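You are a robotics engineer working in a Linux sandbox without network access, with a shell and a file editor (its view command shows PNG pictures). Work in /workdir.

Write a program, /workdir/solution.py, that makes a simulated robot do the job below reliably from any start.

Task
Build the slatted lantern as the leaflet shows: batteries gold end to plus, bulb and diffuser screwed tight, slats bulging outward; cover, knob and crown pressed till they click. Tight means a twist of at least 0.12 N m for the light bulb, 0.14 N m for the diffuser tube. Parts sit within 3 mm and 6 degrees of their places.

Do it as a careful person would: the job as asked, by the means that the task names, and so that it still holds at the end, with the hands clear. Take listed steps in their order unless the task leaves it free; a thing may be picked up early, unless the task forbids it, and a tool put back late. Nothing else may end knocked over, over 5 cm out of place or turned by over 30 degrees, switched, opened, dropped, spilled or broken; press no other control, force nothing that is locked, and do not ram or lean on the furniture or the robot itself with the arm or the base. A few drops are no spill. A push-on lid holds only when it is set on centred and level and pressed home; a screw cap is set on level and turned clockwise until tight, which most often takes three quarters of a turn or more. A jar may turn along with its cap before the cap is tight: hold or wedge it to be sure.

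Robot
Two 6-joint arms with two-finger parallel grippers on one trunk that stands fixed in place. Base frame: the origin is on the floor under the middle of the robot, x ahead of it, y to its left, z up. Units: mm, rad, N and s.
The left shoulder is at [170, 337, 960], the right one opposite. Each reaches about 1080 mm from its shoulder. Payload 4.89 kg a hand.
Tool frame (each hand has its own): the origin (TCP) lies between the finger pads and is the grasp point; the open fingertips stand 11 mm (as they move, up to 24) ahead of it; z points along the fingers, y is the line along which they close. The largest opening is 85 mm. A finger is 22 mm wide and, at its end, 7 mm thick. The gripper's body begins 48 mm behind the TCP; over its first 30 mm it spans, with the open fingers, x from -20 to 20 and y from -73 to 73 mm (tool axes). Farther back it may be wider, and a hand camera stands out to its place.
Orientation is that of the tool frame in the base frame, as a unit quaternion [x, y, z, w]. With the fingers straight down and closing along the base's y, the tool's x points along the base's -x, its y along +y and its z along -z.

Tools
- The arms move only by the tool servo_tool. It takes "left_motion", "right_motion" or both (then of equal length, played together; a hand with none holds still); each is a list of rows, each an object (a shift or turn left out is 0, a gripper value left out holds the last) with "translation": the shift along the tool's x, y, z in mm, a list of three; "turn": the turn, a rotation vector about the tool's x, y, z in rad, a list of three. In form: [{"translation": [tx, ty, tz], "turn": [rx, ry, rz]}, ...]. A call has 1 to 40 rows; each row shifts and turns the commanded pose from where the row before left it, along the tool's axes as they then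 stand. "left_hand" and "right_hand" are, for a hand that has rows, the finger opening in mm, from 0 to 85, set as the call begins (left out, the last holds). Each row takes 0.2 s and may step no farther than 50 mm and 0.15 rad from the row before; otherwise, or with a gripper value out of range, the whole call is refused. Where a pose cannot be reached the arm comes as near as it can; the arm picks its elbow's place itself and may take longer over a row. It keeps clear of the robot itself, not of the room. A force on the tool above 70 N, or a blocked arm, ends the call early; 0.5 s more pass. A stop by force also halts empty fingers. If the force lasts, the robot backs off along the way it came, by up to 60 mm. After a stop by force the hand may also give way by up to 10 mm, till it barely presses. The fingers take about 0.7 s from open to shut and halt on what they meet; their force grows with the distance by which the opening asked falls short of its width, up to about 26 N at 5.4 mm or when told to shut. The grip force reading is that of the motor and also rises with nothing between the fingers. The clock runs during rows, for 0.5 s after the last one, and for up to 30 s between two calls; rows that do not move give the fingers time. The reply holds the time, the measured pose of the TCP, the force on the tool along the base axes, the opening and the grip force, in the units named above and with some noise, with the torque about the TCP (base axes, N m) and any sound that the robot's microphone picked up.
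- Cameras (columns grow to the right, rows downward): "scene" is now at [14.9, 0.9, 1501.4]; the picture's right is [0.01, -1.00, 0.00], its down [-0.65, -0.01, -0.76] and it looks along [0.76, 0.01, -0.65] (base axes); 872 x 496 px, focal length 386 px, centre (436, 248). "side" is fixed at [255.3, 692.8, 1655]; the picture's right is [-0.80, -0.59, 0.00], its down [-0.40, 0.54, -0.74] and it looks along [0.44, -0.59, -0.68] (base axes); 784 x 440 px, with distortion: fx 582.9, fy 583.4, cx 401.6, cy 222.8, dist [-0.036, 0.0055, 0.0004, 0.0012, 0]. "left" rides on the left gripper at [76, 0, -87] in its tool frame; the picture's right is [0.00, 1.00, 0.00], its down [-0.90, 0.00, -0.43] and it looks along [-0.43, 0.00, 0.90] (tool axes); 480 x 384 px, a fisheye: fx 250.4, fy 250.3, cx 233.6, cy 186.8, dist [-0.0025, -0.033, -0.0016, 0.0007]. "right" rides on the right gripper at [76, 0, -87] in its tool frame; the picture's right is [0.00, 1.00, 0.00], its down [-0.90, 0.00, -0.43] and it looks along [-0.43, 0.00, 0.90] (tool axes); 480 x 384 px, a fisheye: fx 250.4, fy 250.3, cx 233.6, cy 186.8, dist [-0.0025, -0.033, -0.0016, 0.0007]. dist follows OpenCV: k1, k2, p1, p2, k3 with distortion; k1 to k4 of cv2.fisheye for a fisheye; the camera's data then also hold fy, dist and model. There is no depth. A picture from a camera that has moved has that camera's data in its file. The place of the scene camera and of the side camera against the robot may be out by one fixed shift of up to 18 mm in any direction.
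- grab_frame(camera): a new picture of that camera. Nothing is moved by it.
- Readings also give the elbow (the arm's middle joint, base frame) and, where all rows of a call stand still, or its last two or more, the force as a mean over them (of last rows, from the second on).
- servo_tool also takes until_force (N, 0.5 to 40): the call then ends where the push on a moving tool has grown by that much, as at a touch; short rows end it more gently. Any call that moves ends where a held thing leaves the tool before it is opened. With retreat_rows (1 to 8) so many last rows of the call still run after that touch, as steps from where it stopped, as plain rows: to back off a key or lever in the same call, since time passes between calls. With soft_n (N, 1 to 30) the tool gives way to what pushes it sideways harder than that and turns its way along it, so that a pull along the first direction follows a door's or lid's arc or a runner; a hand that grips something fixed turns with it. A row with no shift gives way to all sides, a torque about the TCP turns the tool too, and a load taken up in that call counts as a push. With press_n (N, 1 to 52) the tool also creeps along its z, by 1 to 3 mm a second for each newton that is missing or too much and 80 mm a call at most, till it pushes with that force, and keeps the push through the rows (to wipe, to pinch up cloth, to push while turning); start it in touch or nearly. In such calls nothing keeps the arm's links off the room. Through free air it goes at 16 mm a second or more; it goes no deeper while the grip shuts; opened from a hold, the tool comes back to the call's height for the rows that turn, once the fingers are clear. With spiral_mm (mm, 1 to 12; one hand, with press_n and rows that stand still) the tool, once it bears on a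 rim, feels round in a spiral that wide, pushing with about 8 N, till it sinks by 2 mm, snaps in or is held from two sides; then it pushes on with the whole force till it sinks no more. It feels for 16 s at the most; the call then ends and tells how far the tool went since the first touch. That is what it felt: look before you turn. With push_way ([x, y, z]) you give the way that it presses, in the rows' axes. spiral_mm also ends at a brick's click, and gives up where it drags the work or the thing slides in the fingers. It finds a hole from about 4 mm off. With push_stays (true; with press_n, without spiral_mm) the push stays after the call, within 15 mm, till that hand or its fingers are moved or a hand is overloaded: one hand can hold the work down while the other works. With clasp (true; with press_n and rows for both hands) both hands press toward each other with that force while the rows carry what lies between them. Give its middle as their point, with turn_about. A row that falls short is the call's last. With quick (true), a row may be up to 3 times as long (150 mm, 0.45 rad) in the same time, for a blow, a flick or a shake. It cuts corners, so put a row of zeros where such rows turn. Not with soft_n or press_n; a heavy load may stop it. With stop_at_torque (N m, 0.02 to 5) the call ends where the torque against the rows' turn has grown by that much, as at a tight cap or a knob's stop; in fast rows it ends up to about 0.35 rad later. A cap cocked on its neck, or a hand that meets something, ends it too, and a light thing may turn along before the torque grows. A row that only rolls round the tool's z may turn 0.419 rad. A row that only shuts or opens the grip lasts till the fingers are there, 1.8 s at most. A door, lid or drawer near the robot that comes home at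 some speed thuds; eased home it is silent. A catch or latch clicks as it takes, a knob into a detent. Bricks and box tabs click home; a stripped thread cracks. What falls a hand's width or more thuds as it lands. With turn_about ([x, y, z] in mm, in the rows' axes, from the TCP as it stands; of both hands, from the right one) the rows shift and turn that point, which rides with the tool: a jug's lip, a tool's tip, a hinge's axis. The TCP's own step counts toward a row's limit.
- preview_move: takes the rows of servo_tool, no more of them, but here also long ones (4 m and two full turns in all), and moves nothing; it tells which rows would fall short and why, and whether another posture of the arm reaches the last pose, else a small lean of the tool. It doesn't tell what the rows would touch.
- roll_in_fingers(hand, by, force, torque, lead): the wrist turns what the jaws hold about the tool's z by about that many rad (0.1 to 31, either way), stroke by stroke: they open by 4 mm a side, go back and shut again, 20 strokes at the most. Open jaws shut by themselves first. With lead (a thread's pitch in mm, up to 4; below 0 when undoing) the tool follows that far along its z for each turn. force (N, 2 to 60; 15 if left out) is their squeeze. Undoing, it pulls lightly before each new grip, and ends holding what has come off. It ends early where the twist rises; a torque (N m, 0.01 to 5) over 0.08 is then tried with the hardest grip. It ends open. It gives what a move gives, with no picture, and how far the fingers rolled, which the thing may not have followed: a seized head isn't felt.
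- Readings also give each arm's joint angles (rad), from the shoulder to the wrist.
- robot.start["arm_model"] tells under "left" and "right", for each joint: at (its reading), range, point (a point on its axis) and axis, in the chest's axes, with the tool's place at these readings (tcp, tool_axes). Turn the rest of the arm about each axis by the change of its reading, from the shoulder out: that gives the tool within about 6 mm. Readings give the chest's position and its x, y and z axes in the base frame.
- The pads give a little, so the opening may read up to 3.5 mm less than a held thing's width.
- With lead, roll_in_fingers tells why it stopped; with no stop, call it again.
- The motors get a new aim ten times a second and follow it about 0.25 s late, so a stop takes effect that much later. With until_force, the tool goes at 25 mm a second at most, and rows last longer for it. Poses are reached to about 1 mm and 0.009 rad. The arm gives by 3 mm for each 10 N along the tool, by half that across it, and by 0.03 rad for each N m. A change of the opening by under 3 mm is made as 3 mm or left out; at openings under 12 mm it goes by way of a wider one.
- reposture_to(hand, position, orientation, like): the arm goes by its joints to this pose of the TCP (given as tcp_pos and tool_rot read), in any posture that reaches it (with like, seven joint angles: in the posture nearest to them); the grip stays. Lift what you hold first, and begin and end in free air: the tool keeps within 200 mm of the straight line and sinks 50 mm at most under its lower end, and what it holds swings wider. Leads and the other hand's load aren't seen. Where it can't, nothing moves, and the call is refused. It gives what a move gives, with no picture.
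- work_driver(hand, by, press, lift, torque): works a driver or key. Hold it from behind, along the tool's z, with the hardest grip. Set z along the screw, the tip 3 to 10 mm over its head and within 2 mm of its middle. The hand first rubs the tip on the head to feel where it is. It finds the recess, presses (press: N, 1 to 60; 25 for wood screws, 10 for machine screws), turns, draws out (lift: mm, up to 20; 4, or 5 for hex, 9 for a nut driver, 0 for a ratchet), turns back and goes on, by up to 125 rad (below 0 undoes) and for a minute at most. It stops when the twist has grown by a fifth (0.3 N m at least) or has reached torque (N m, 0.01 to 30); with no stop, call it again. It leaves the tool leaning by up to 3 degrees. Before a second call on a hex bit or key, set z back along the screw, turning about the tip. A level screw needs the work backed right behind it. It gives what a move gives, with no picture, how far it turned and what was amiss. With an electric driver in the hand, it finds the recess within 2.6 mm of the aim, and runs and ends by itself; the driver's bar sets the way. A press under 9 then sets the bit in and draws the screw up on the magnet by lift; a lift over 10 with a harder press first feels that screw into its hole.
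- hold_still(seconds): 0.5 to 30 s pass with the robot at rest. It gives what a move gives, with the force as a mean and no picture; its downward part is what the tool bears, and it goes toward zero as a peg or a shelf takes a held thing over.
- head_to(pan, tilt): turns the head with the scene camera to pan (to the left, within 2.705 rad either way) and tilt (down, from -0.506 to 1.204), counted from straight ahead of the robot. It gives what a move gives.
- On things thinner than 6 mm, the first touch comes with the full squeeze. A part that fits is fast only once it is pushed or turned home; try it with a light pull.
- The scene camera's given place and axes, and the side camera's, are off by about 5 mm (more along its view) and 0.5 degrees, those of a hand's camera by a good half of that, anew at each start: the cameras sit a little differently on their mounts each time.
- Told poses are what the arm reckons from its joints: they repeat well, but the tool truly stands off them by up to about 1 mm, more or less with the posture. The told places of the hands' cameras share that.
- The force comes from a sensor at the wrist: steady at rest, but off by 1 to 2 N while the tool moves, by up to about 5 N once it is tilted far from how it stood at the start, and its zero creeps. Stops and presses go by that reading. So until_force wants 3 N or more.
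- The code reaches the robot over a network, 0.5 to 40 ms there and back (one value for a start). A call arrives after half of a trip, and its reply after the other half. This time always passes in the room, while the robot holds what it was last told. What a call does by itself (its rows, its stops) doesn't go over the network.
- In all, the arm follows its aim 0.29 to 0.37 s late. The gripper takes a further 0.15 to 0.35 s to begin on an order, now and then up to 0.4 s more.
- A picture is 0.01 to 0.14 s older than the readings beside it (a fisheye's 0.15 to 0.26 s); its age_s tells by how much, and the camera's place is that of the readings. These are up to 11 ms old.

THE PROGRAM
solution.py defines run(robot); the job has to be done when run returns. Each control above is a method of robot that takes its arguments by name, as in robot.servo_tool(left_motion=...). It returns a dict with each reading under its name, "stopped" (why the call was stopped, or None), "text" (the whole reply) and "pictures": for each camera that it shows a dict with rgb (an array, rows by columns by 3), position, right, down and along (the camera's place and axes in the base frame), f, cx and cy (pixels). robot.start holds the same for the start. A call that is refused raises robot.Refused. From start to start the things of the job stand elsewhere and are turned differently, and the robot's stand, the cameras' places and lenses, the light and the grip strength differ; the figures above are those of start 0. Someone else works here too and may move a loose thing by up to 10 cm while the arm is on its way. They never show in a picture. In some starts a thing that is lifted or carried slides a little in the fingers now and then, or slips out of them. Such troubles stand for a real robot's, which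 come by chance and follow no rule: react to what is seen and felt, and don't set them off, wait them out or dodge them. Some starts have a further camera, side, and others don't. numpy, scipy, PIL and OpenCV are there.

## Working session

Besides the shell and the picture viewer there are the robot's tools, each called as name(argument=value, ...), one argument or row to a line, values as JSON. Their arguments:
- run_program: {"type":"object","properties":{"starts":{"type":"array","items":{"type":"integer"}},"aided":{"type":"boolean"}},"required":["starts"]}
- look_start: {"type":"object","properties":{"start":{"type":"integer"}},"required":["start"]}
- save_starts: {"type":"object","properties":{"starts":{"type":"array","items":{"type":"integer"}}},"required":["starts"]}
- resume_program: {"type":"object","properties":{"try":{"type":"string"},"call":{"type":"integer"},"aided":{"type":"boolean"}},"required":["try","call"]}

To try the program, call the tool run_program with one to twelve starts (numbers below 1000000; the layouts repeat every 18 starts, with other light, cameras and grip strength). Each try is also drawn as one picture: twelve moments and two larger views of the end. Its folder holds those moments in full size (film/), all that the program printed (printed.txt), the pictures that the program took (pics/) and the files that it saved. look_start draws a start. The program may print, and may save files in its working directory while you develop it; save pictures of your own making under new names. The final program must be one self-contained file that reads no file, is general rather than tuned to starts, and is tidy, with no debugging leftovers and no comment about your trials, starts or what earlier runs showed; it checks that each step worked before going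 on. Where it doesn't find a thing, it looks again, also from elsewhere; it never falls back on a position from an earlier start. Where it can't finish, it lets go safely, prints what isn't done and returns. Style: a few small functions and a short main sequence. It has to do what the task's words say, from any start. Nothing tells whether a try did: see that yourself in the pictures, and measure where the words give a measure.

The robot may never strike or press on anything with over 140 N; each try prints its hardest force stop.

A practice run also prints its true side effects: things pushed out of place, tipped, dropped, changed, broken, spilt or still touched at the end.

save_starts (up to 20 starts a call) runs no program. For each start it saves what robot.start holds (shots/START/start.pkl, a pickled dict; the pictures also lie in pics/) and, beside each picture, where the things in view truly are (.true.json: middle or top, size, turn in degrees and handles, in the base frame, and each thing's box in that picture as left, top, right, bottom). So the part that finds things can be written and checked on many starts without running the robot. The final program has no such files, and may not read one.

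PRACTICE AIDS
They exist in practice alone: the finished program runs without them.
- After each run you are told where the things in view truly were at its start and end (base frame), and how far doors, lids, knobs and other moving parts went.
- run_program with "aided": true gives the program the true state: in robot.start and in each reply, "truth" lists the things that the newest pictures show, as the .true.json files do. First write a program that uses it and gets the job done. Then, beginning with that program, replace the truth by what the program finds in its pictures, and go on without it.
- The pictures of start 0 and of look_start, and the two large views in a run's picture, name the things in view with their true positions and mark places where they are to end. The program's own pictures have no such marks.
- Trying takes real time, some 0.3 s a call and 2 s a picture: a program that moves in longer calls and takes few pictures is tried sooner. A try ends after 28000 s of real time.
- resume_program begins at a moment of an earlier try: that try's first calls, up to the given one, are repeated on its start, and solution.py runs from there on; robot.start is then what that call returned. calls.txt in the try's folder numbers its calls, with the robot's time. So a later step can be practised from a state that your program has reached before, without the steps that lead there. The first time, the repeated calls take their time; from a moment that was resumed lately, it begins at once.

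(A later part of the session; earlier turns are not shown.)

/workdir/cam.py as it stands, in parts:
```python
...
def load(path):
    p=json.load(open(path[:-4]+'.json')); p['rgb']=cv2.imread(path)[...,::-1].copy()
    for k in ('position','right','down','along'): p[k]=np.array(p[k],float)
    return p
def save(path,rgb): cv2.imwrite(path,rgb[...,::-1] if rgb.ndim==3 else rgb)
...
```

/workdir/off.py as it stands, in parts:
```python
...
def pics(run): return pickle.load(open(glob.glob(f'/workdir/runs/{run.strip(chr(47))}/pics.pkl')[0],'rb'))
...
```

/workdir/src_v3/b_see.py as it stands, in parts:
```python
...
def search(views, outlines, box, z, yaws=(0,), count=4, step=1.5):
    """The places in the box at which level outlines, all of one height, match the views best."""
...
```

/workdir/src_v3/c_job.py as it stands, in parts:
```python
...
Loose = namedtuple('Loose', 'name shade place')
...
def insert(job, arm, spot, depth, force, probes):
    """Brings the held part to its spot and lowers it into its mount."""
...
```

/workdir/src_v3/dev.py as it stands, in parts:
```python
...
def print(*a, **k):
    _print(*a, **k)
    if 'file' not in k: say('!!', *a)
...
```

```bash
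cd /workdir && head -c 29000 src/c_job.py
```

```text
# ---------------------------------------------------------------- finding things

Loose = namedtuple('Loose', 'name shade place')
Held = namedtuple('Held', 'name shade origin spot')


class Job:
    """What is known of the table: the base, the parts on it (name and spot in its frame) and the loose parts."""

    def __init__(self, robot):
        self.robot, self.right, self.left = robot, Arm(robot, 'right'), Arm(robot, 'left')
        self.base = self.home = None
        self.fitted, self.loose = [], []

    def missing(self, name):
        return dict(battery=2, slat=10).get(name, 1) - sum(n == name for n, _ in self.fitted)

    def obstacles(self):
        things = [(thing.name, thing.place) for thing in self.loose] + [(n, joined(self.base, s)) for n, s in self.fitted]
        return cKDTree(np.vstack([placed(BASE_CLOUD, self.base)] + [placed(part_cloud(n), p) for n, p in things]))


def overview(arm, eyes):
    """Pictures of the table from on high."""
    arm.rise(1050)
    views = []
    for x, y in eyes:
        arm.move(at((x, y, 1170), 0, (0, -.25)), tip=CAMERA, opening=None if arm.held else 85, rest=3)
        views.append(arm.look())
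    return views


def base_in(views, z):
    """Searches pictures for the base; gives its place, or None."""
    for outlines, yaws in ((SLOTS, np.arange(9) * PI / 45), ([PLATE], np.arange(180) * PI / 90)):
        turns = [at(TCP, a) for a in SLOT_ANGLES] if outlines is SLOTS else [at(TCP), at((-56, 0, 0), PI)]
        starts = [joined(place, turn) for _, place in search(views, outlines, (520, 1060, -260, 260), z, yaws, 2)
                  for turn in turns]
        place = best_fit(views, SLOTS + [PLATE], starts, widths=(4, 2))[1]
        if agreement(views, SLOTS, place) + agreement(views, [PLATE], place) > 1:
            return at(place[:3], nearest(place[3], 0))


def find_base(job, arm):
    for x in (570, 680, 500):
        views = overview(arm, [(x, arm.side * 130), (x + 40, arm.side * 20)])
        if job.base is not None and measure_base(job, arm, views[1]):
            return
        place = base_in(views, TABLE if job.base is None else job.base[2])
        if place is not None:
            job.base = place
            return
    raise Trouble('the base is not to be seen')


def calibrate(job, arm):
    """Measures the base from several sides, and with it how the camera truly sits on the hand."""
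    find_base(job, arm)
    views = []
    for back, z, yaw, tilt in ((40, 250, 0, (0, 0)), (10, 200, -1.4, (0, 0)), (60, 195, 0, (0, -.5)),
                               (10, 200, 1.4, (0, 0)), (10, 270, 1.4, (.3, 0))):
        arm.move(at(job.base[:3] + (-back, 0, z), yaw, tilt), rest=4)
        views.append(arm.look())
    mount, seen = arm.mount.copy(), [best_fit([view], SLOTS, around(job.base, 6))[1] for view in views]
    place = fit(views, SLOTS + [SOCKET], job.base, (0, 1, 2, 3), (12, 3, 2, 1.5, 1.5), mount, seen)
    if min(agreement([view], SLOTS, place) for view in views) < .6:
        raise Trouble('the pictures of the base do not agree')
    arm.mount, job.base = mount, place


def measure_base(job, arm, view):
    """Brings the base's place up to date from one picture; tells whether the picture shows it."""
    things = [(name, joined(job.base, spot)) for name, spot in job.fitted]
    for name, place in things + ([(arm.held.name, joined(arm.place, arm.held.spot))] if arm.held else []):
        view.hide(placed(np.vstack(PARTS[name].shape + [circle(6, 0)]), place))
    starts = [job.base + at(TCP, turn) for turn in (0, -.06, -.12, .06)]
    share, place = best_fit([view], SLOTS + [SOCKET, PLATE], starts, widths=(6, 3, 1.5, 1.5))
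    if share > .55:
        job.base = place
    return share > .55


def tint_of(views, points):
    return np.median([tints(view, points) for view in views], (0, 1))


def candidates(job, views, name, box):
    """Places at which the views show a part standing upright, the likeliest first."""
    part, z, found = PARTS[name], job.base[2] + TRAY, []
    if name == 'slat':
        hits = search_slats(views, box, z, 16)
    else:
        hits = search(views, [part.plan], box, z, np.arange(30) * PI / 30 if len(part.plan) == 4 else [0], 14)
    for score, place in hits:
        x, y, _ = placed(place[:3], inverse(job.base))
        if -150 < x < 94 and abs(y) < 92 or norm(tint_of(views, placed(part.skin, place))[:2] - part.tint) > .13:
            continue
        if name == 'slat':
            turned = joined(place, at((-10, 0, 0), PI))
            share, place = best_fit(views, part.shape, [place, turned], (0, 1, 3, 4), (4, 3, 2, 1.5))
        else:
            share, place = best_fit(views, part.shape, [place], (0, 1, 3), (3, 2, 1.5))
        if score * share > .2:
            found.append((score * share, place))
    places = [place for _, place in sorted(found, key=lambda hit: -hit[0])]
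    return [place for i, place in enumerate(places) if all(norm((place - other)[:2]) > 12 for other in places[:i])]


def survey(job, arm, shift=0):
    """Finds the loose parts on this arm's side of the table."""
    x, y = placed((-28, 0, 0), job.home)[:2]
    views = overview(arm, [(x - 190 + shift, y + arm.side * aside) for aside in (70, 240, 400)])
    names = [name for name in PARTS if (name == 'slat') == (arm is job.left)]
    box = (x - 260, x + 220, *((job.base[1] + 95, y + 520) if arm is job.left else (y - 520, y + 200)))
    job.loose = [thing for thing in job.loose if thing.name not in names]
    for name in filter(job.missing, names):
        for place in candidates(job, views, name, box)[:job.missing(name)]:
            shade = 'pale' if tint_of(views, placed(PARTS[name].skin, place))[1] > .14 else 'dark'
            job.loose.append(Loose(name, shade if name == 'slat' else '', place))


def fetch(job, arm, name, shade=''):
    """Takes the nearest such part off the list of loose ones; looks for it if need be."""
    for shift in (None, 0, 90, -70):
        if shift is not None:
            survey(job, arm, shift)
        things = [thing for thing in job.loose if thing[:2] == (name, shade)]
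        if things:
            chosen = min(things, key=lambda thing: norm((thing.place - job.base)[:2]))
            job.loose = [thing for thing in job.loose if thing is not chosen]
            return chosen
    raise Trouble(f'the {name} is not to be seen')


def measure_part(job, views, name, place):
    """The place of a loose part that is about at the place given."""
    shape, free, starts = PARTS[name].shape, (0, 1, 3) if name in ('battery', 'cover') else (0, 1), [place]
    if len(views) == 1:
        starts = around(place, 3.5)
    if name == 'slat':
        free, starts = (0, 1, 3, 4), starts + [place + at(TCP, 0, (lean, 0)) for lean in (-.03, .03, -.06, .06)]
    elif len(views) > 1:
        free += (2,)
    place = best_fit(views, shape, starts, free, (4, 3, 1.5, 1.5))[1]
    for level in job.base[2] + vec(0, TRAY):
        if 2 in free and abs(place[2] - level) < 2:
            place = fit(views, shape, above(place, level), free[:-1], (2, 1.5))
    if agreement(views[-1:], shape, place) < .45:
        raise Trouble(f'the {name} is not where it was seen')
    return place


def gold_forward(view, place):
    """A battery's place, with its x axis toward the gold end."""
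    back, front = (tint_of([view], placed(block(6, 4, 12, middle=(x, 0)), place))[0] for x in (-18, 18))
    return joined(place, at(TCP, PI * (back > front)))


# ---------------------------------------------------------------- handling things

ROUND = vec(0, .3, -.3, .6, -.6, .9, -.9, 1.2, -1.2, 1.55)
HOLE_PROBES = np.array([TCP] + [k * heading(a + k / 2) for k in (1, 2) for a in np.arange(6) * PI / 3])
SLOT_PROBES = np.array([(x, y, 0) for y in (0, 2, -2) for x in (0, 2, -2, 4, -4, 6, -6)])


def room(obstacles, points, enough=20):
    """How far the points stay from the obstacles, up to a distance that is enough."""
    return min(obstacles.query(points, distance_upper_bound=enough)[0].min(), enough)


def grasp(arm, name, place, turn):
    """The place of the hand that grips a part, turned against it, and leant as far as the reach asks."""
    hand = arm.wound(joined(place, at(PARTS[name].hold * UP, turn)))
    return arm.leaning(hand, way=nearest(hand[3], arm.azimuth(hand), PI), margin=16)


def roomiest(job, arm, name, place, turns, opening):
    """Of the turns against a part, the one that leaves the hand most room, else the first."""
    obstacles = job.obstacles()

    def worth(turn):
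        hand = arm.wound(joined(place, at(PARTS[name].hold * UP, turn)))
        return room(obstacles, placed(hand_cloud(opening), hand), 14) * (abs(hand[3] - arm.azimuth(hand)) < 2.95)
    return max(turns, key=worth)


def pick(job, arm, thing, turns):
    """Measures a loose part from two sides, grips it with the hand turned by one of the turns, and lifts it off."""
    (name, shade, place), part = thing, PARTS[thing.name]
    opening, lift = part.width + (16 if name == 'slat' else 12), part.top + 38 - part.hold
    arm.rise()
    over = above(grasp(arm, name, place, nearest(turns[0], -place[3], PI)), max(CEILING, place[2] + part.top + 70))
    arm.move(over + at((0, 45 * np.sign(arm.root[1] - over[1]), 0)), opening=opening, rest=3)
    view = arm.look()
    place = measure_part(job, [view], name, place)
    if name == 'battery':
        place = gold_forward(view, place)
    elif name not in ('cover', 'slat'):
        place[3] = arm.azimuth(place) if arm.spare(place + at(part.hold * UP)) < 25 else 0
    turn = roomiest(job, arm, name, place, turns, opening)
    arm.move(above(grasp(arm, name, place, turn), arm.aim[2]))
    arm.settle(grasp(arm, name, place, turn) + at(attitude(place).apply(lift * UP)))
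    place = measure_part(job, [view, arm.look()], name, place)
    up = attitude(place).apply(UP)
    arm.settle(grasp(arm, name, place, turn) + at((lift - 8) * up))
    arm.shift((8 - lift) * up, step=5, rest=1, until_force=8)
    spot = joined(inverse(arm.place), place)
    if spot[2] < -part.hold - 3:
        raise Trouble(f'the fingers met something on the way to the {name}')
    arm.grip(0)
    if abs(arm.opening - part.width) > 2.5:
        raise Trouble(f'the fingers did not close on the {name}')
    arm.held = Held(name, shade, place, at((spot[0], 0, spot[2]), nearest(0, spot[3], PI), (0, spot[5])))
    arm.shift(part.hover * up, step=8)


def hand_for(arm, goal):
    """The place to take the held part's underside to, as a tip, so that the part stands as the goal says."""
    return arm.wound(joined(goal, inverse(at(TCP, arm.held.spot[3], arm.held.spot[4:]))))


def route(job, obstacles, start, end):
    """Points from start to end that keep away from what is taller than both, and from the table's edge."""
    (x0, y0), (x1, y1) = np.minimum(start, end)[:2] - 140, np.maximum(start, end)[:2] + 140
    nodes = cKDTree(grid((x0, x1, y0, y1), 0, 6)[..., :2].reshape(-1, 2))
    tall = obstacles.data[obstacles.data[:, 2] > max(start[2], end[2]) - 20, :2]
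    free = cKDTree(np.vstack([tall, (0, 0)])).query(nodes.data, distance_upper_bound=80)[0]
    cost = 1 + (40 / np.maximum(free, 12)) ** 6 + ((nodes.data[:, 0] - job.middle) / 100) ** 2
    first, node = nodes.query([end[:2], start[:2]])[1]
    before = dijkstra(nodes.sparse_distance_matrix(nodes, 14).tocsr().multiply(cost), True, first, True)[1]
    points = []
    while node != first:
        node = before[node]
        points.append(nodes.data[node])
    return points[1:-1:2] + [end[:2]]


def carry(job, arm, goal):
    """Takes the held part to over the goal, round tall things and no higher than the rest asks for."""
    name, _, _, spot = arm.held
    obstacles, middle = job.obstacles(), part_cloud(name).mean(0) * [1, 1, 0]
    tip = placed(middle, spot)
    start, end = joined(arm.aim, at(tip)), hand_for(arm, joined(goal, at(middle)))
    path = [at(vec(xy, 0), start[3], end[4:]) for xy in [start[:2]] + route(job, obstacles, start, end)]
    path += list(np.linspace(path[-1], above(end, 0), int(abs(end[3] - start[3]) / .13) + 2)[1:])
    points = placed(part_cloud(name), spot)
    points = np.vstack([hand_cloud(round(arm.opening)), points, points - (PARTS[name].hover - 12) * UP])
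    z, places = start[2] if name != 'slat' else max(start[2], end[2]), [start]
    for place in path:
        while room(obstacles, placed(points[::3] - tip, above(place, z)), 8) < 8:
            z += 4
        places += [above(places[-1], z)] * int(z > places[-1][2]) + [above(place, z)]
    arm.move(*places[1:], above(end, max(z, end[2])), tip=tip, step=28, rest=3)


def bring(job, arm, spot):
    """Brings the held part to over its spot on the base, by what the camera shows; gives the place for the rim."""
    part, tip = PARTS[arm.held.name], arm.held.spot[:3]
    over = above(spot, part.rim + part.hover)
    for _ in range(3):
        carry(job, arm, joined(job.base, over))
        if measure_base(job, arm, arm.look()):
            arm.move(above(hand_for(arm, joined(job.base, spot)), placed(tip, arm.aim)[2]), tip=tip)
            arm.settle(hand_for(arm, joined(job.base, over)), tip)
            if measure_base(job, arm, arm.look()):
                return hand_for(arm, joined(job.base, above(spot, part.rim)))
        find_base(job, arm)
    raise Trouble('the base is not to be made out from close by')


def dip(arm, place, depth, force, height=None):
    """Lowers the held part gently from a height over a place until it touches; gives the point that it gets to."""
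    tip, height = arm.held.spot[:3], height or PARTS[arm.held.name].hover
    arm.settle(place + at(height * UP), tip)
    arm.shift(-(height + depth) * UP, step=.5 if height < 5 else .8, until_force=force)
    return placed(tip, arm.place)


def feel_in(arm, place, depth, force, probes):
    """Feels for the rim at a place, then for the way in; tells whether the held part went in by about a depth."""
    rim = dip(arm, place + at(attitude(place).apply((0, 6, 0))), 8, 3.5)[2]
    if not arm.stopped:
        raise Trouble(f'the {arm.held.name} does not meet its mount')
    arm.shift(3 * UP)
    for probe in probes:
        point = placed(probe, place)
        for _ in range(3):
            point = dip(arm, at(vec(point[:2], rim), place[3], place[4:]), 6, force, 2.5)
            if not arm.stopped:
                arm.shift((rim - depth - 3 - point[2]) * UP, step=1.2, until_force=4)
            sunk = rim - placed(arm.held.spot[:3], arm.place)[2]
            if sunk > .62 * depth:
                return True
            arm.shift((sunk + 2.5) * UP, step=4)
            if sunk < -1.8:
                return False
            if sunk < .9:
                break
    return False


def insert(job, arm, spot, depth, force, probes):
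    """Brings the held part to its spot and lowers it into its mount."""
    for _ in range(4):
        if feel_in(arm, bring(job, arm, spot), depth, force, probes):
            return
        arm.shift(10 * UP, step=8)
    raise Trouble(f'the {arm.held.name} does not go onto its mount')


def let_go(arm, gap=7):
    part, arm.held = PARTS[arm.held.name], None
    arm.grip(max(arm.opening + gap, 15))
    arm.shift((part.top - part.hold + 40) * UP, step=15)


def press(arm, point, force):
    """Presses on a point with shut fingers; gives how far over it they end."""
    arm.grip(0)
    arm.settle(at(point + 14 * UP, arm.aim[3]), FINGERTIPS)
    arm.shift(-(16 + force * .4) * UP, step=1.5, until_force=force)
    height = (placed(FINGERTIPS, arm.place) - point)[2]
    arm.shift((14 - height) * UP, step=8)
    return height


def click_home(job, arm, place, gap=7):
    """Lets the held part go and presses it until it clicks; takes it up again if it does not."""
    held, part, clicks = arm.held, PARTS[arm.held.name], arm.clicks
    let_go(arm, gap)
    for force in (16, 26, 36):
        press(arm, placed(part.top * UP, place), force)
        if arm.clicks > clicks:
            return
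    pick(job, arm, Loose(held.name, '', place + at((part.rim - part.seat) / 2 * UP)), [-held.spot[3]])
    arm.held = arm.held._replace(origin=held.origin)
    raise Trouble(f'the {held.name} did not click')


def tighten(arm, opening):
    """Twists what stands between the fingers, bearing down so that the base does not turn along; gives the twist."""
    arm.move(at(arm.aim[:3], arm.azimuth(arm.aim) + .5))
    arm.grip(0)
    slack = arm.twist
    arm.servo([at(TCP)] * 5 + [at(TCP, -.03)] * 35, press_n=12, stop_at_torque=.2)
    twist = abs(arm.twist - slack)
    arm.grip(opening)
    return twist


def screw(job, arm, name, lead, aside):
    """Takes a new grip on the held part and turns it until it is tight, then feels its top to make sure that it is home."""
    part, arm.held = PARTS[name], None
    arm.grip(part.width + 20)
    arm.settle(at(placed((part.seat + 6 + part.hold) * UP, job.base), arm.aim[3]))
    for _ in range(4):
        arm.read(job.robot.roll_in_fingers(hand=arm.name, by=16, force=20, torque=.08, lead=lead))
        arm.aim = arm.place
        if arm.stopped and tighten(arm, part.width + 14) > .17:
            arm.shift(50 * UP, step=15)
            if press(arm, placed((part.seat + part.top) * UP, job.base) + aside * heading(arm.aim[3] + PI / 2), 4) < 2.5:
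                return
            break
    raise Trouble(f'the {name} does not screw home')


# ---------------------------------------------------------------- the steps

def side_on(job, name, xy):
    """The hand's yaw, in the base's frame, for the work at the battery end."""
    yaws = sorted((PI / 2, -PI / 2), key=lambda yaw: -np.sin(job.base[3] + yaw))
    return roomiest(job, job.right, name, joined(job.base, at(vec(xy, PARTS[name].rim + 12))), yaws, 40)


def fit_battery(job, bay):
    arm, spot = job.right, at(vec(bay, PARTS['battery'].seat), -PI / 2)
    pick(job, arm, fetch(job, arm, 'battery'), [side_on(job, 'battery', bay) - spot[3]])
    dip(arm, bring(job, arm, spot), 12, 4)
    click_home(job, arm, joined(job.base, spot), 5)
    job.fitted.append(('battery', spot))


def fit_cap(job, name, xy):
    arm = job.right
    pick(job, arm, fetch(job, arm, name), ROUND if name == 'knob' else (0, PI))
    spot = at(vec(xy, PARTS[name].seat), side_on(job, name, xy) + arm.held.spot[3])
    insert(job, arm, spot, 10.5, 7, .9 * HOLE_PROBES)
    click_home(job, arm, joined(job.base, spot))
    job.fitted.append((name, spot))


def take_for_axis(job, name, yaw=None):
    """Picks up a round part; gives its spot on the lantern's axis for a yaw of the hand."""
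    arm = job.right
    pick(job, arm, fetch(job, arm, name), ROUND)
    return at(PARTS[name].seat * UP, (arm.aim[3] if yaw is None else yaw) + arm.held.spot[3] - job.base[3])


def fit_ring(job):
    spot = take_for_axis(job, 'ring')
    insert(job, job.right, spot, 18, 5, 1.2 * HOLE_PROBES)
    let_go(job.right)
    job.fitted.append(('ring', spot))


def fit_bulb(job):
    arm = job.right
    spot = take_for_axis(job, 'bulb', arm.azimuth(job.base) + 2.6)
    insert(job, arm, spot, 7.5, 7, .9 * HOLE_PROBES)
    arm.servo([at(TCP, -.2)] * 25, press_n=6)
    screw(job, arm, 'bulb', 2.8, 0)
    job.fitted.append(('bulb', spot))


def fit_tube(job):
    arm, spot = job.right, take_for_axis(job, 'tube')
    insert(job, arm, spot, 17.5, 5, 1.3 * HOLE_PROBES)
    screw(job, arm, 'tube', 3, 26.5)
    job.fitted.append(('tube', spot))


def slat_spot(angle):
    return at(51.9 * heading(angle) + PARTS['slat'].seat * UP, angle + PI)


def fit_slat(job, shade, angle):
    arm, spot = job.left, slat_spot(angle)
    pick(job, arm, fetch(job, arm, 'slat', shade), [0])
    insert(job, arm, spot, 16, 4, SLOT_PROBES)
    let_go(arm, 11)
    job.fitted.append(('slat', spot))


def tube_top(job, arm):
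    """The place of the fitted tube, by its upper end."""
    part, views = PARTS['tube'], []
    place = joined(job.base, at(part.seat * UP))
    arm.rise(1000)
    for aside in (-50, 0):
        arm.move(at(place[:3] + (0, aside, part.top + 70)), opening=85, rest=3)
        views.append(arm.look())
    share, place = best_fit(views, part.shape[:2], around(place, 3), (0, 1, 2), (3, 2, 1.5))
    if share < .5 or not measure_base(job, arm, views[1]):
        raise Trouble('the tube is not where it was')
    return place


def fit_crown(job):
    arm, part = job.right, PARTS['crown']
    axis, base = tube_top(job, arm), job.base
    spot = take_for_axis(job, 'crown')
    place = bring(job, arm, spot)
    if norm((job.base - base)[:2]) < 4:
        place[:2] = axis[:2]
    dip(arm, place, 8, 4)
    click_home(job, arm, at(vec(place[:2], base[2] + part.seat)), 12)
    job.fitted.append(('crown', spot))


def within_reach(job, base, spots):
    """Whether the arms reach all these places of the TCP in the base's frame, with the fingers straight down."""
    places = [(arm, arm.wound(joined(base, spot))) for arm, spot in spots]
    return all(arm.spare(place) > 12 and (arm is job.right or abs(place[3] - arm.azimuth(place)) < 2.98) for arm, place in places)


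def draw_near(job, spots):
    """Draws the base toward the robot by its neck, as far as it takes to reach the spots."""
    arm = job.right
    if within_reach(job, job.base, spots):
        return
    goal = at(job.base[:3], nearest(0, job.base[3], PI / 5))
    while not within_reach(job, goal, spots) and placed((-28, 0, 0), goal)[0] > job.front - 50:
        goal[0] -= 4
    neck = 76 * UP
    arm.rise()
    arm.move(arm.leaning(at(job.base[:3] + neck, arm.azimuth(job.base))) + at(120 * UP), opening=46, rest=3)
    if not measure_base(job, arm, arm.look()):
        raise Trouble('the base is not where it was seen')
    arm.settle(arm.leaning(at(job.base[:3] + neck, arm.azimuth(job.base)), margin=16) + at(28 * UP))
    arm.shift(-28 * UP, step=5, rest=1, until_force=8)
    arm.grip(0)
    if abs(arm.opening - 26) > 2.5:
        raise Trouble('the fingers did not close on the socket')
    arm.move(joined(goal, joined(inverse(job.base), arm.aim)), step=8, rest=2)
    arm.grip(46)
    job.base = goal
    arm.move(arm.aim + at(100 * UP), rest=3)
    if not measure_base(job, arm, arm.look()):
        find_base(job, arm)


def put_back(job, arm):
    """Sets what the hand holds down where it came from, and takes the hand clear."""
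    arm.aim = arm.place
    if arm.held and abs(arm.opening - PARTS[arm.held.name].width) < 3:
        origin = arm.held.origin
        arm.shift(24 * UP, step=10)
        carry(job, arm, origin + at(36 * UP))
        arm.settle(hand_for(arm, origin + at(36 * UP)), arm.held.spot[:3])
        arm.shift(-39 * UP, step=1.2, until_force=4)
    arm.held = None
    arm.grip(min(arm.opening + 8, 85))
    arm.rise()


def attempt(job, arm, step, *details):
    """Does a step; after trouble it frees the hand, looks at the table anew and tries again."""
    for tries_left in (3, 2, 1, 0):
        try:
            return step(job, *details)
        except Trouble as trouble:
            print(f'{step.__name__}: {trouble}')
            put_back(job, arm)
            if not tries_left:
                raise
            if job.home is not None:
                find_base(job, arm)
                survey(job, arm)


def build(job):
    right, left = job.right, job.left
    right.park()
    attempt(job, left, calibrate, left)
    job.home = job.base
    survey(job, left)
    left.park()
    attempt(job, right, calibrate, right)
    survey(job, right)
    xs = [thing.place[0] for thing in job.loose]
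    job.front, job.middle = min(xs), np.mean(xs)
    attempt(job, right, draw_near, [(right, at(vec(xy, 85))) for xy in BAYS + [SHAFT]])
    for bay in BAYS:
        attempt(job, right, fit_battery, bay)
    attempt(job, right, fit_cap, 'knob', SHAFT)
    attempt(job, right, fit_cap, 'cover', HOLDER)
    attempt(job, right, draw_near, [(right, at(228 * UP))] + [(left, slat_spot(a) + at(169 * UP)) for a in SLOT_ANGLES])
    for step in (fit_ring, fit_bulb, fit_tube):
        attempt(job, right, step)
    right.park()
    for shade, angles in (('pale', SLOT_ANGLES[0::2]), ('dark', SLOT_ANGLES[1::2])):
        for angle in sorted(angles, key=lambda a: right.spare(joined(job.base, slat_spot(a)))):
            attempt(job, left, fit_slat, shade, angle)
    left.park()
    attempt(job, right, fit_crown)
    right.park()


def run(robot):
    job = Job(robot)
    try:
        build(job)
    except Trouble as trouble:
        print(f'Not done: {trouble}. Missing:', [name for name in PARTS if job.missing(name)])
```

```bash
cd /workdir && cat src/dev.py src/drop.py src/expA.py && cat off.py lg.sh t12.py && ls && ls tries | tail -30
```

```text
# ---- development wrapper (not part of the final program)
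import pickle, time, traceback
np.set_printoptions(precision=2, suppress=True, linewidth=200)
LOG, PICS, TRUTH, CLOCK = open('log.txt', 'w'), [], [[]], [0, 0]
def say(*a): print(f'[{CLOCK[0]:.0f}s c{CLOCK[1]} p{len(PICS)-1}]', *a, file=LOG, flush=True)
class Spy:
    def __init__(s, robot): s.r = robot; s.start = robot.start; s.Refused = robot.Refused
    def __getattr__(s, name):
        def call(**kw):
            r = getattr(s.r, name)(**kw); CLOCK[0] = r.get('time', CLOCK[0]); CLOCK[1] += 1
            if r.get('truth'): TRUTH[0] = r['truth']
            r.pop('truth', None)
            odd = {k: v for k, v in kw.items() if 'motion' not in k and '_hand' not in k}
            if name != 'grab_frame' and (r.get('stopped') and 'until_force' not in odd or r.get('heard') or odd and 'until_force' not in odd or 'out of reach' in r['text']):
                h = 'left' if 'left_motion' in kw or kw.get('hand') == 'left' else 'right'
                say('   ', name[:5], odd, vec(r[h + '_tcp_pos']), 'F', vec(r[h + '_wrist_force']), 'Tz', r[h + '_ft_torque'][2], 'w', r[h + '_opening'], (r.get('stopped') or '').split(': ')[-1][:36], r.get('heard') or '', 'OOR' * ('out of reach' in r['text']), r.get('fingers rolled', ''))
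            return r
        return call
def true_of(name, p):
    T = [t for t in TRUTH[0] if name in t['name'].split()[-1]]
    if not T: return ''
    t = min(T, key=lambda t: norm(vec(t['centre'][:2]) - p[:2])); return f"true {t['centre']} y{t['yaw']:.0f} t{t['tilt']}"
_look = Arm.look
def look(s):
    v = _look(s); PICS.append(dict(pic=dict(v.picture, rgb=cv2.imencode('.png', v.picture['rgb'])[1]), mount=s.mount.copy(), w=s.opening, place=s.place, held=s.held and tuple(s.held), truth=TRUTH[0], arm=s.name, base=JOB[0].base, fitted=list(JOB[0].fitted), loose=[tuple(t) for t in JOB[0].loose], caller=traceback.extract_stack()[-2].name)); return v
Arm.look = look
JOB = [None]
def wrap(name, after):
    f = globals()[name]
    def g(*a, **k):
        r = f(*a, **k); after(r, *a); return r
    g.__name__ = name; globals()[name] = g
wrap('calibrate', lambda r, job, arm: say('calibrated', arm.name, job.base[:4], arm.mount * [1, 1, 1, 100, 100, 100]))
wrap('survey', lambda r, job, arm, *a: say('survey', ' '.join(f'{sh[:1]}{n[:2]}{p[:2].round().astype(int)}' for n, sh, p in job.loose if ('slat' in n) == (arm.name == 'left'))))
wrap('measure_base', lambda r, job, arm, v: say('  base', job.base[:2], round(job.base[3], 4), f'{agreement([v], SLOTS + [SOCKET, PLATE], job.base):.2f}', '' if r else 'LOST'))
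wrap('find_base', lambda r, job, arm: say('find_base', job.base[:4]))
wrap('measure_part', lambda r, job, v, n, p: len(v) > 1 and say('  part', n, r[:5], f'{agreement(v[-1:], PARTS[n].shape, r):.2f}', true_of(n, r)))
def carried(r, job, arm, goal): say('  carried to z', round(placed(arm.held.spot[:3], arm.place)[2] - job.base[2]))
wrap('carry', carried)
wrap('dip', lambda r, arm, place, d, f, h=9: say('  dip' if h < 5 else '  touch', (r - place[:3]).round(1), 'S' * bool(arm.stopped)))
wrap('tube_top', lambda r, job, arm: say('  tube top', r[:3] - job.base[:3]))
wrap('feel_in', lambda r, arm, place, *a: say('  in' if r else '  NOT in', round(placed(arm.held.spot[:3], arm.place)[2] - place[2], 1)))
wrap('tighten', lambda r, *a: say('  twist', round(r, 2)))
wrap('press', lambda r, arm, point, force: say('  pressed', force, 'off', round(r, 1)))
for n in ('fit_battery', 'fit_cap', 'fit_ring', 'fit_bulb', 'fit_tube', 'fit_slat', 'fit_crown', 'draw_near'):
    wrap(n, lambda r, job, *a, n=n: say('DONE', n, *[x for x in a if isinstance(x, (str, float))]))
_print = print
def print(*a, **k):
    _print(*a, **k)
    if 'file' not in k: say('!!', *a)
_init = Job.__init__
def init(s, robot): _init(s, robot); JOB[0] = s
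Job.__init__ = init
_run = run
def run(robot):
    try: _run(Spy(robot))
    finally: pickle.dump(PICS, open('pics.pkl', 'wb'))

# ---- drop helper (practice only): lets the held part fall at a random point of its way
RNG = [None]; DROP = [0]
_play = Arm.play
def play(s, rows, opening=None, **options):
    if DROP[0] and s.held and any(f.name == 'bring' for f in traceback.extract_stack()) and len(rows) > 8:
        DROP[0] = 0
        moving = [i for i, r in enumerate(rows) if norm(r[:3]) > 4]
        k = max(1, moving[int(RNG[0].random() ** 1.2 * len(moving))] - 2); held = s.held
        _play(s, rows[:k]); s.held = None
        s.servo(rows[k:k + 4], s.opening + 12); s.servo([at(TCP)] * 3)
        say('DROPPED', held.name, 'near', s.place[:3]); s.grip(0); s.held = held
        raise Trouble(f'the {held.name} slipped out of the fingers')
    _play(s, rows, opening, **options)
Arm.play = play
def seed(job): RNG[0] = np.random.default_rng(int(job.robot.start['pictures']['left']['rgb'].sum()))

def fall(job, arm, name, step, *details):
    DROP[0] = 1
    try: step(job, *details)
    except Trouble as t: say('!!', t)
    DROP[0] = 0
    put_back(job, arm)
    x, y = placed((-28, 0, 0), job.home)[:2]
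    overview(arm, [(x - 190, y + arm.side * a) for a in (70, 240, 400)] + [(x - 60, y + arm.side * a) for a in (330, 160, 0)][:3 if name == 'slat' else 0])
    say('PICS', name, len(PICS))
def build(job):
    seed(job); r = RNG[0]; right, left = job.right, job.left
    right.park(); attempt(job, left, calibrate, left); job.home = job.base; survey(job, left); left.park()
    attempt(job, right, calibrate, right); survey(job, right)
    xs = [thing.place[0] for thing in job.loose]; job.front, job.middle = min(xs), np.mean(xs)
    attempt(job, right, draw_near, [(right, at(vec(xy, 85))) for xy in BAYS + [SHAFT]])
    if r.random() < .5:
        for bay in BAYS: attempt(job, right, fit_battery, bay)
    else: fall(job, right, 'battery', fit_battery, BAYS[0])
    fall(job, right, 'knob', fit_cap, 'knob', SHAFT)
    fall(job, right, 'cover', fit_cap, 'cover', HOLDER)
    attempt(job, right, draw_near, [(right, at(228 * UP))] + [(left, slat_spot(a) + at(169 * UP)) for a in SLOT_ANGLES])
    kind = r.random()
    if kind < .33:
        for n, step in (('ring', fit_ring), ('bulb', fit_bulb), ('tube', fit_tube)): fall(job, right, n, step)
    else:
        attempt(job, right, fit_ring)
        fall(job, right, 'bulb', fit_bulb) if kind < .66 else attempt(job, right, fit_bulb)
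        attempt(job, right, fit_tube)
    right.park()
    angles = list(r.permutation(SLOT_ANGLES[0::2]))
    for _ in range(r.integers(0, 3)): attempt(job, left, fit_slat, 'pale', angles.pop())
    fall(job, left, 'slat', fit_slat, 'pale', angles.pop())
    fall(job, left, 'slat', fit_slat, 'dark', r.choice(SLOT_ANGLES[1::2]))
    left.park()
import pickle,time,glob,json,sys
for f in ('a_arm','b_see','c_job'): exec(open(f'/workdir/src/{f}.py').read())
from cam import grid as tile, save
def mk(e,m=None):
    p=e['pic']
    if p['rgb'].ndim<3: p=dict(p,rgb=cv2.imdecode(p['rgb'],1))
    return View(p,e.get('mount',np.zeros(6)) if m is None else m,e['w'])
def pics(run): return pickle.load(open(glob.glob(f'/workdir/runs/{run.strip(chr(47))}/pics.pkl')[0],'rb'))
def overlay(v,items,s=2,crop=None,mask=False):
    im=v.picture['rgb'].copy()
    if mask: im[v.clear==0]=im[v.clear==0]*.7+[40,0,40]
    im=cv2.resize(im,None,fx=s,fy=s,interpolation=cv2.INTER_CUBIC)
    for shape,place in items:
        for b in shape:
            for u in v.project(placed(v.outline(b,place)[0],place)): cv2.circle(im,tuple(np.round((u+.5)*s-.5).astype(int)),0 if s<2 else 1,(255,0,0),-1)
    if crop is not None:
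        c=(v.project(crop[0])*s).astype(int); r=int(crop[1]*s); im=cv2.copyMakeBorder(im,3*r,3*r,3*r,3*r,0)[max(c[1]+2*r,0):c[1]+4*r,max(c[0]+2*r,0):c[0]+4*r]
    return im
np.set_printoptions(precision=2,suppress=True,linewidth=170)
#!/bin/sh
# lg.sh run_start from to [grep]
sed -n "${2:-1},${3:-9999}p" /workdir/runs/$1/log.txt | sed -e "s/the force on the tool changed by as/STOP/; s/servo {'until_force': \([0-9]*\)}/uf\1/; s/  */ /g; s/\.0\b//g; s/ 0\. 0\. \]/]/; s/ c[0-9]* / /" | grep -E "${4:-.}" | cut -c1-170
from off import *
def lying(c,yaw,pitch,zc):
    R=Rot.from_rotvec(yaw*UP)*Rot.from_rotvec([pitch,0,0]); return as_place(vec(c)-R.apply(zc*UP),R,yaw)
P=pics('018_start4'); V=[mk(P[k]) for k in (43,44,45)]
hit=search(V,[circle(18,17)],(800,1000,-200,0),741,[0],3); print(hit)
shape=[ball(17.4,50.7),ball(12,29),circle(6.5,0,18)]
c=vec(hit[0][1][:2],758)
sh,pl=best_fit(V,shape,[lying(c,y,1.35,50.7) for y in np.arange(12)*PI/6],range(6),(6,4,2,1.5,1.5))
print(sh,pl,attitude(pl).apply(UP),placed(50.7*UP,pl))
ims=[]
for v in V:
    u,w=np.meshgrid(np.arange(-10,80,.2),np.arange(-30,30,.2))
    ax=attitude(pl).apply(UP); side=np.cross(ax,v.eye-placed(35*UP,pl)); side/=norm(side)
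    pts=pl[:3]+u[...,None]*ax+w[...,None]*side
    im=np.clip(v.sample(v.rgb,v.project(pts)),0,255).astype(np.uint8)
    for z in range(0,71,10): cv2.line(im,(int((z+10)*5),0),(int((z+10)*5),20),(255,0,0),1)
    for r in (-10,0,10): cv2.line(im,(0,150+5*r),(20,150+5*r),(255,0,0),1)
    cv2.circle(im,(int(60.7*5),150),87,(255,0,0),1); cv2.circle(im,(39*5,150),60,(0,0,255),1); cv2.rectangle(im,(50,118),(140,182),(0,160,0),1)
    ims.append(im)
save('v/a.png',tile(ims,3))
D1.pkl
D2.pkl
D2L.pkl
D3.pkl
D3L.pkl
S.pkl
__pycache__
cam.py
e1.py
ev.py
exp0.py
exp1.py
fit0.py
lay.py
lg.sh
lib0.py
mk.sh
off.py
pics
run.py
runs
shots
solution.py
src
src_v1
src_v2
src_v3
start0
t1.py
t10.py
t11.py
t12.py
t2.py
t3.py
t4.py
t5.py
t6.py
t7.py
t8.py
t9.py
truthdump.py
vls: cannot access 'tries': No such file or directory
```

```bash
cd /workdir && cat > cases.py <<'E'
from off import *
import re
def cases(run='018'):
    out=[]
    for d in sorted(glob.glob(f'/workdir/runs/{run}_start*'),key=lambda d:int(d.split('start')[1])):
        P=pickle.load(open(d+'/pics.pkl','rb'))
        for l in open(d+'/log.txt'):
            m=re.search(r'PICS (\w+) (\d+)',l)
            if m:
                n=int(m[2]); k=6 if m[1]=='slat' else 3
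                out.append((d.split('/')[-1],m[1],n,P[n-k:n]))
    return out
class J(Job):
    def __init__(s,e):
        s.base=e['base']; s.home=e['base']; s.fitted=e['fitted']; s.loose=[Loose(*t) for t in e['loose']]
if __name__=='__main__':
    for i,(d,name,n,E) in enumerate(cases()):
        T={t['name']+str(np.round(t['centre'][:2])):t for e in E for t in e['truth'] if name in t['name'].split()[-1]}
        T=[t for t in T.values() if name!='slat' or t['tilt']>12]
        print(i,d[4:],name,n,E[0]['base'][:2].round(),[(np.round(t['centre']).astype(int).tolist(),round(t['yaw']),round(t['tilt'])) for t in T])
E
python3 cases.py; python3 - <<'E'
import sys; sys.path.insert(0,'/workdir')
from off import *
P=pics('018_start4'); print(P[45]['truth'][:2]); print({t['name']:(t['size']) for t in P[3]['truth']+P[8]['truth']+P[18]['truth']})
E
```

```text
0 start0 battery 25 [863.  58.] [([765, 13, 767], -77, 127), ([734, -316, 751], -89, 9)]
1 start0 knob 30 [863.  58.] [([769, -62, 748], 105, 180)]
2 start0 cover 35 [863.  58.] [([796, -76, 765], -92, 10)]
3 start0 bulb 63 [791.  90.] []
4 start0 slat 75 [791.  90.] [([266, 52, 2], -8, 90)]
5 start0 slat 83 [791.  90.] [([892, 151, 753], -167, 98), ([266, 52, 2], -8, 90)]
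6 start1 battery 25 [759. -43.] [([702, -365, 751], -88, 1), ([629, -414, 751], -90, 9)]
7 start1 knob 30 [759. -43.] [([663, -164, 748], -90, 0)]
8 start1 cover 35 [759. -43.] [([677, -125, 770], 70, 34)]
9 start1 bulb 46 [752. -43.] []
10 start1 slat 58 [752. -43.] [([680, 4, 772], 154, 85)]
11 start1 slat 66 [752. -43.] [([700, 65, 766], 152, 77), ([677, 13, 773], 146, 77)]
12 start2 knob 39 [774.  -4.] [([659, -115, 753], -173, 90)]
13 start2 cover 44 [774.  -4.] [([699, -99, 767], -117, 25)]
14 start2 bulb 53 [774.  -3.] []
15 start2 slat 69 [774.  -5.] [([686, 116, 756], 140, 83)]
16 start2 slat 77 [774.  -5.] [([717, 58, 788], -143, 49), ([686, 116, 755], 140, 83)]
17 start3 knob 35 [919.  50.] [([818, -51, 748], -90, 0)]
18 start3 cover 40 [919.  50.] [([836, -53, 767], 99, 14)]
19 start3 slat 66 [797.  50.] [([863, 178, 756], 170, 82)]
20 start3 slat 74 [797.  50.] [([902, 100, 749], -3, 95), ([863, 178, 756], 170, 82)]
21 start4 battery 25 [871.  11.] [([762, -217, 751], 4, 99), ([732, -372, 751], -90, 9)]
22 start4 knob 30 [871.  11.] [([732, -188, 752], -90, 0)]
23 start4 cover 34 [871.  11.] [([764, -290, 754], 152, 0)]
24 start4 ring 41 [791.  12.] [([796, -187, 750], -90, 0)]
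25 start4 bulb 46 [791.  12.] []
26 start4 tube 51 [791.  12.] []
27 start4 slat 59 [791.  12.] []
28 start4 slat 67 [791.  12.] []
29 start5 knob 35 [731.  -6.] [([747, -164, 752], -90, 0)]
30 start5 cover 40 [731.  -6.] [([786, -124, 759], -93, 17)]
31 start5 bulb 58 [731.  -6.] []
32 start5 slat 74 [730.  -7.] [([805, 104, 759], -169, 80)]
33 start5 slat 82 [730.  -7.] [([803, 105, 758], -167, 81), ([804, 56, 770], -163, 85)]
34 start7 knob 33 [810.  63.] [([727, -160, 752], -93, 0)]
35 start7 cover 38 [810.  63.] [([774, -201, 754], -7, 0)]
36 start7 slat 64 [793.  63.] [([122, 463, 2], -115, 90)]
37 start7 slat 72 [793.  63.] [([903, 82, 742], -175, 90), ([122, 463, 2], -115, 90)]
38 start8 battery 25 [828.   3.] [([791, -110, 747], -88, 3), ([739, -367, 751], -89, 9)]
39 start8 knob 30 [828.   3.] [([745, -102, 748], -93, 0)]
40 start8 cover 35 [828.   3.] [([787, -99, 768], 3, 10)]
41 start8 bulb 49 [769.  62.] []
42 start8 slat 76 [769.  63.] [([945, 97, 742], -155, 90)]
43 start8 slat 84 [769.  63.] [([726, 157, 754], 98, 94), ([945, 97, 742], -155, 90)]
44 start10 knob 33 [842.  58.] [([756, -35, 753], -1, 90)]
45 start10 cover 38 [842.  58.] [([742, -210, 754], -89, 0)]
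46 start10 bulb 49 [791.  57.] []
47 start10 slat 61 [791.  57.] [([777, 168, 771], -170, 78)]
48 start10 slat 69 [791.  57.] [([832, 110, 778], 177, 90), ([777, 168, 771], -170, 78)]
49 start12 battery 25 [870.  61.] [([763, -313, 751], -43, 153), ([729, -314, 751], -90, 9)]
50 start12 knob 30 [870.  61.] [([770, -58, 748], -90, 0)]
51 start12 cover 35 [870.  61.] [([786, -55, 756], -169, 12)]
52 start12 ring 42 [791.  62.] [([794, -122, 750], -90, 0)]
53 start12 bulb 47 [791.  62.] []
54 start12 tube 52 [791.  62.] []
55 start12 slat 68 [792.  63.] [([775, 163, 768], 169, 72)]
56 start12 slat 76 [792.  63.] [([775, 163, 768], 169, 72)]
[{'name': 'lantern base', 'centre': [763.0, 12.0, 773.0], 'size': [165.0, 225.0, 66.0], 'yaw': -89.0, 'tilt': 0, 'foot_top_z': [740.0, 806.0]}, {'name': 'pale slat', 'centre': [879.0, 327.0, 816.0], 'size': [32.0, 5.0, 143.0], 'yaw': 180.0, 'tilt': 1, 'foot_top_z': [744.0, 887.0]}]
{'lantern base': [165.0, 225.0, 66.0], 'pale slat': [32.0, 5.0, 143.0], 'dark slat': [32.0, 5.0, 143.0], 'reflector ring': [47.0, 47.0, 12.0], 'lantern battery': [48.0, 14.0, 14.0], 'battery cover': [65.0, 46.0, 20.0], 'dimmer knob': [25.0, 25.0, 17.0]}
```

```bash
cd /workdir && cat > t13.py <<'E'
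from cases import *
C=cases(); ims=[]
for i in (5,11,16,20,33,43,48,56):
    E=C[i][3]
    for k in (1,4): ims.append(mk(E[k]).picture['rgb'])
save('v/a.png',tile(ims,4))
E
python3 t13.py
```

```text
(no output)
```

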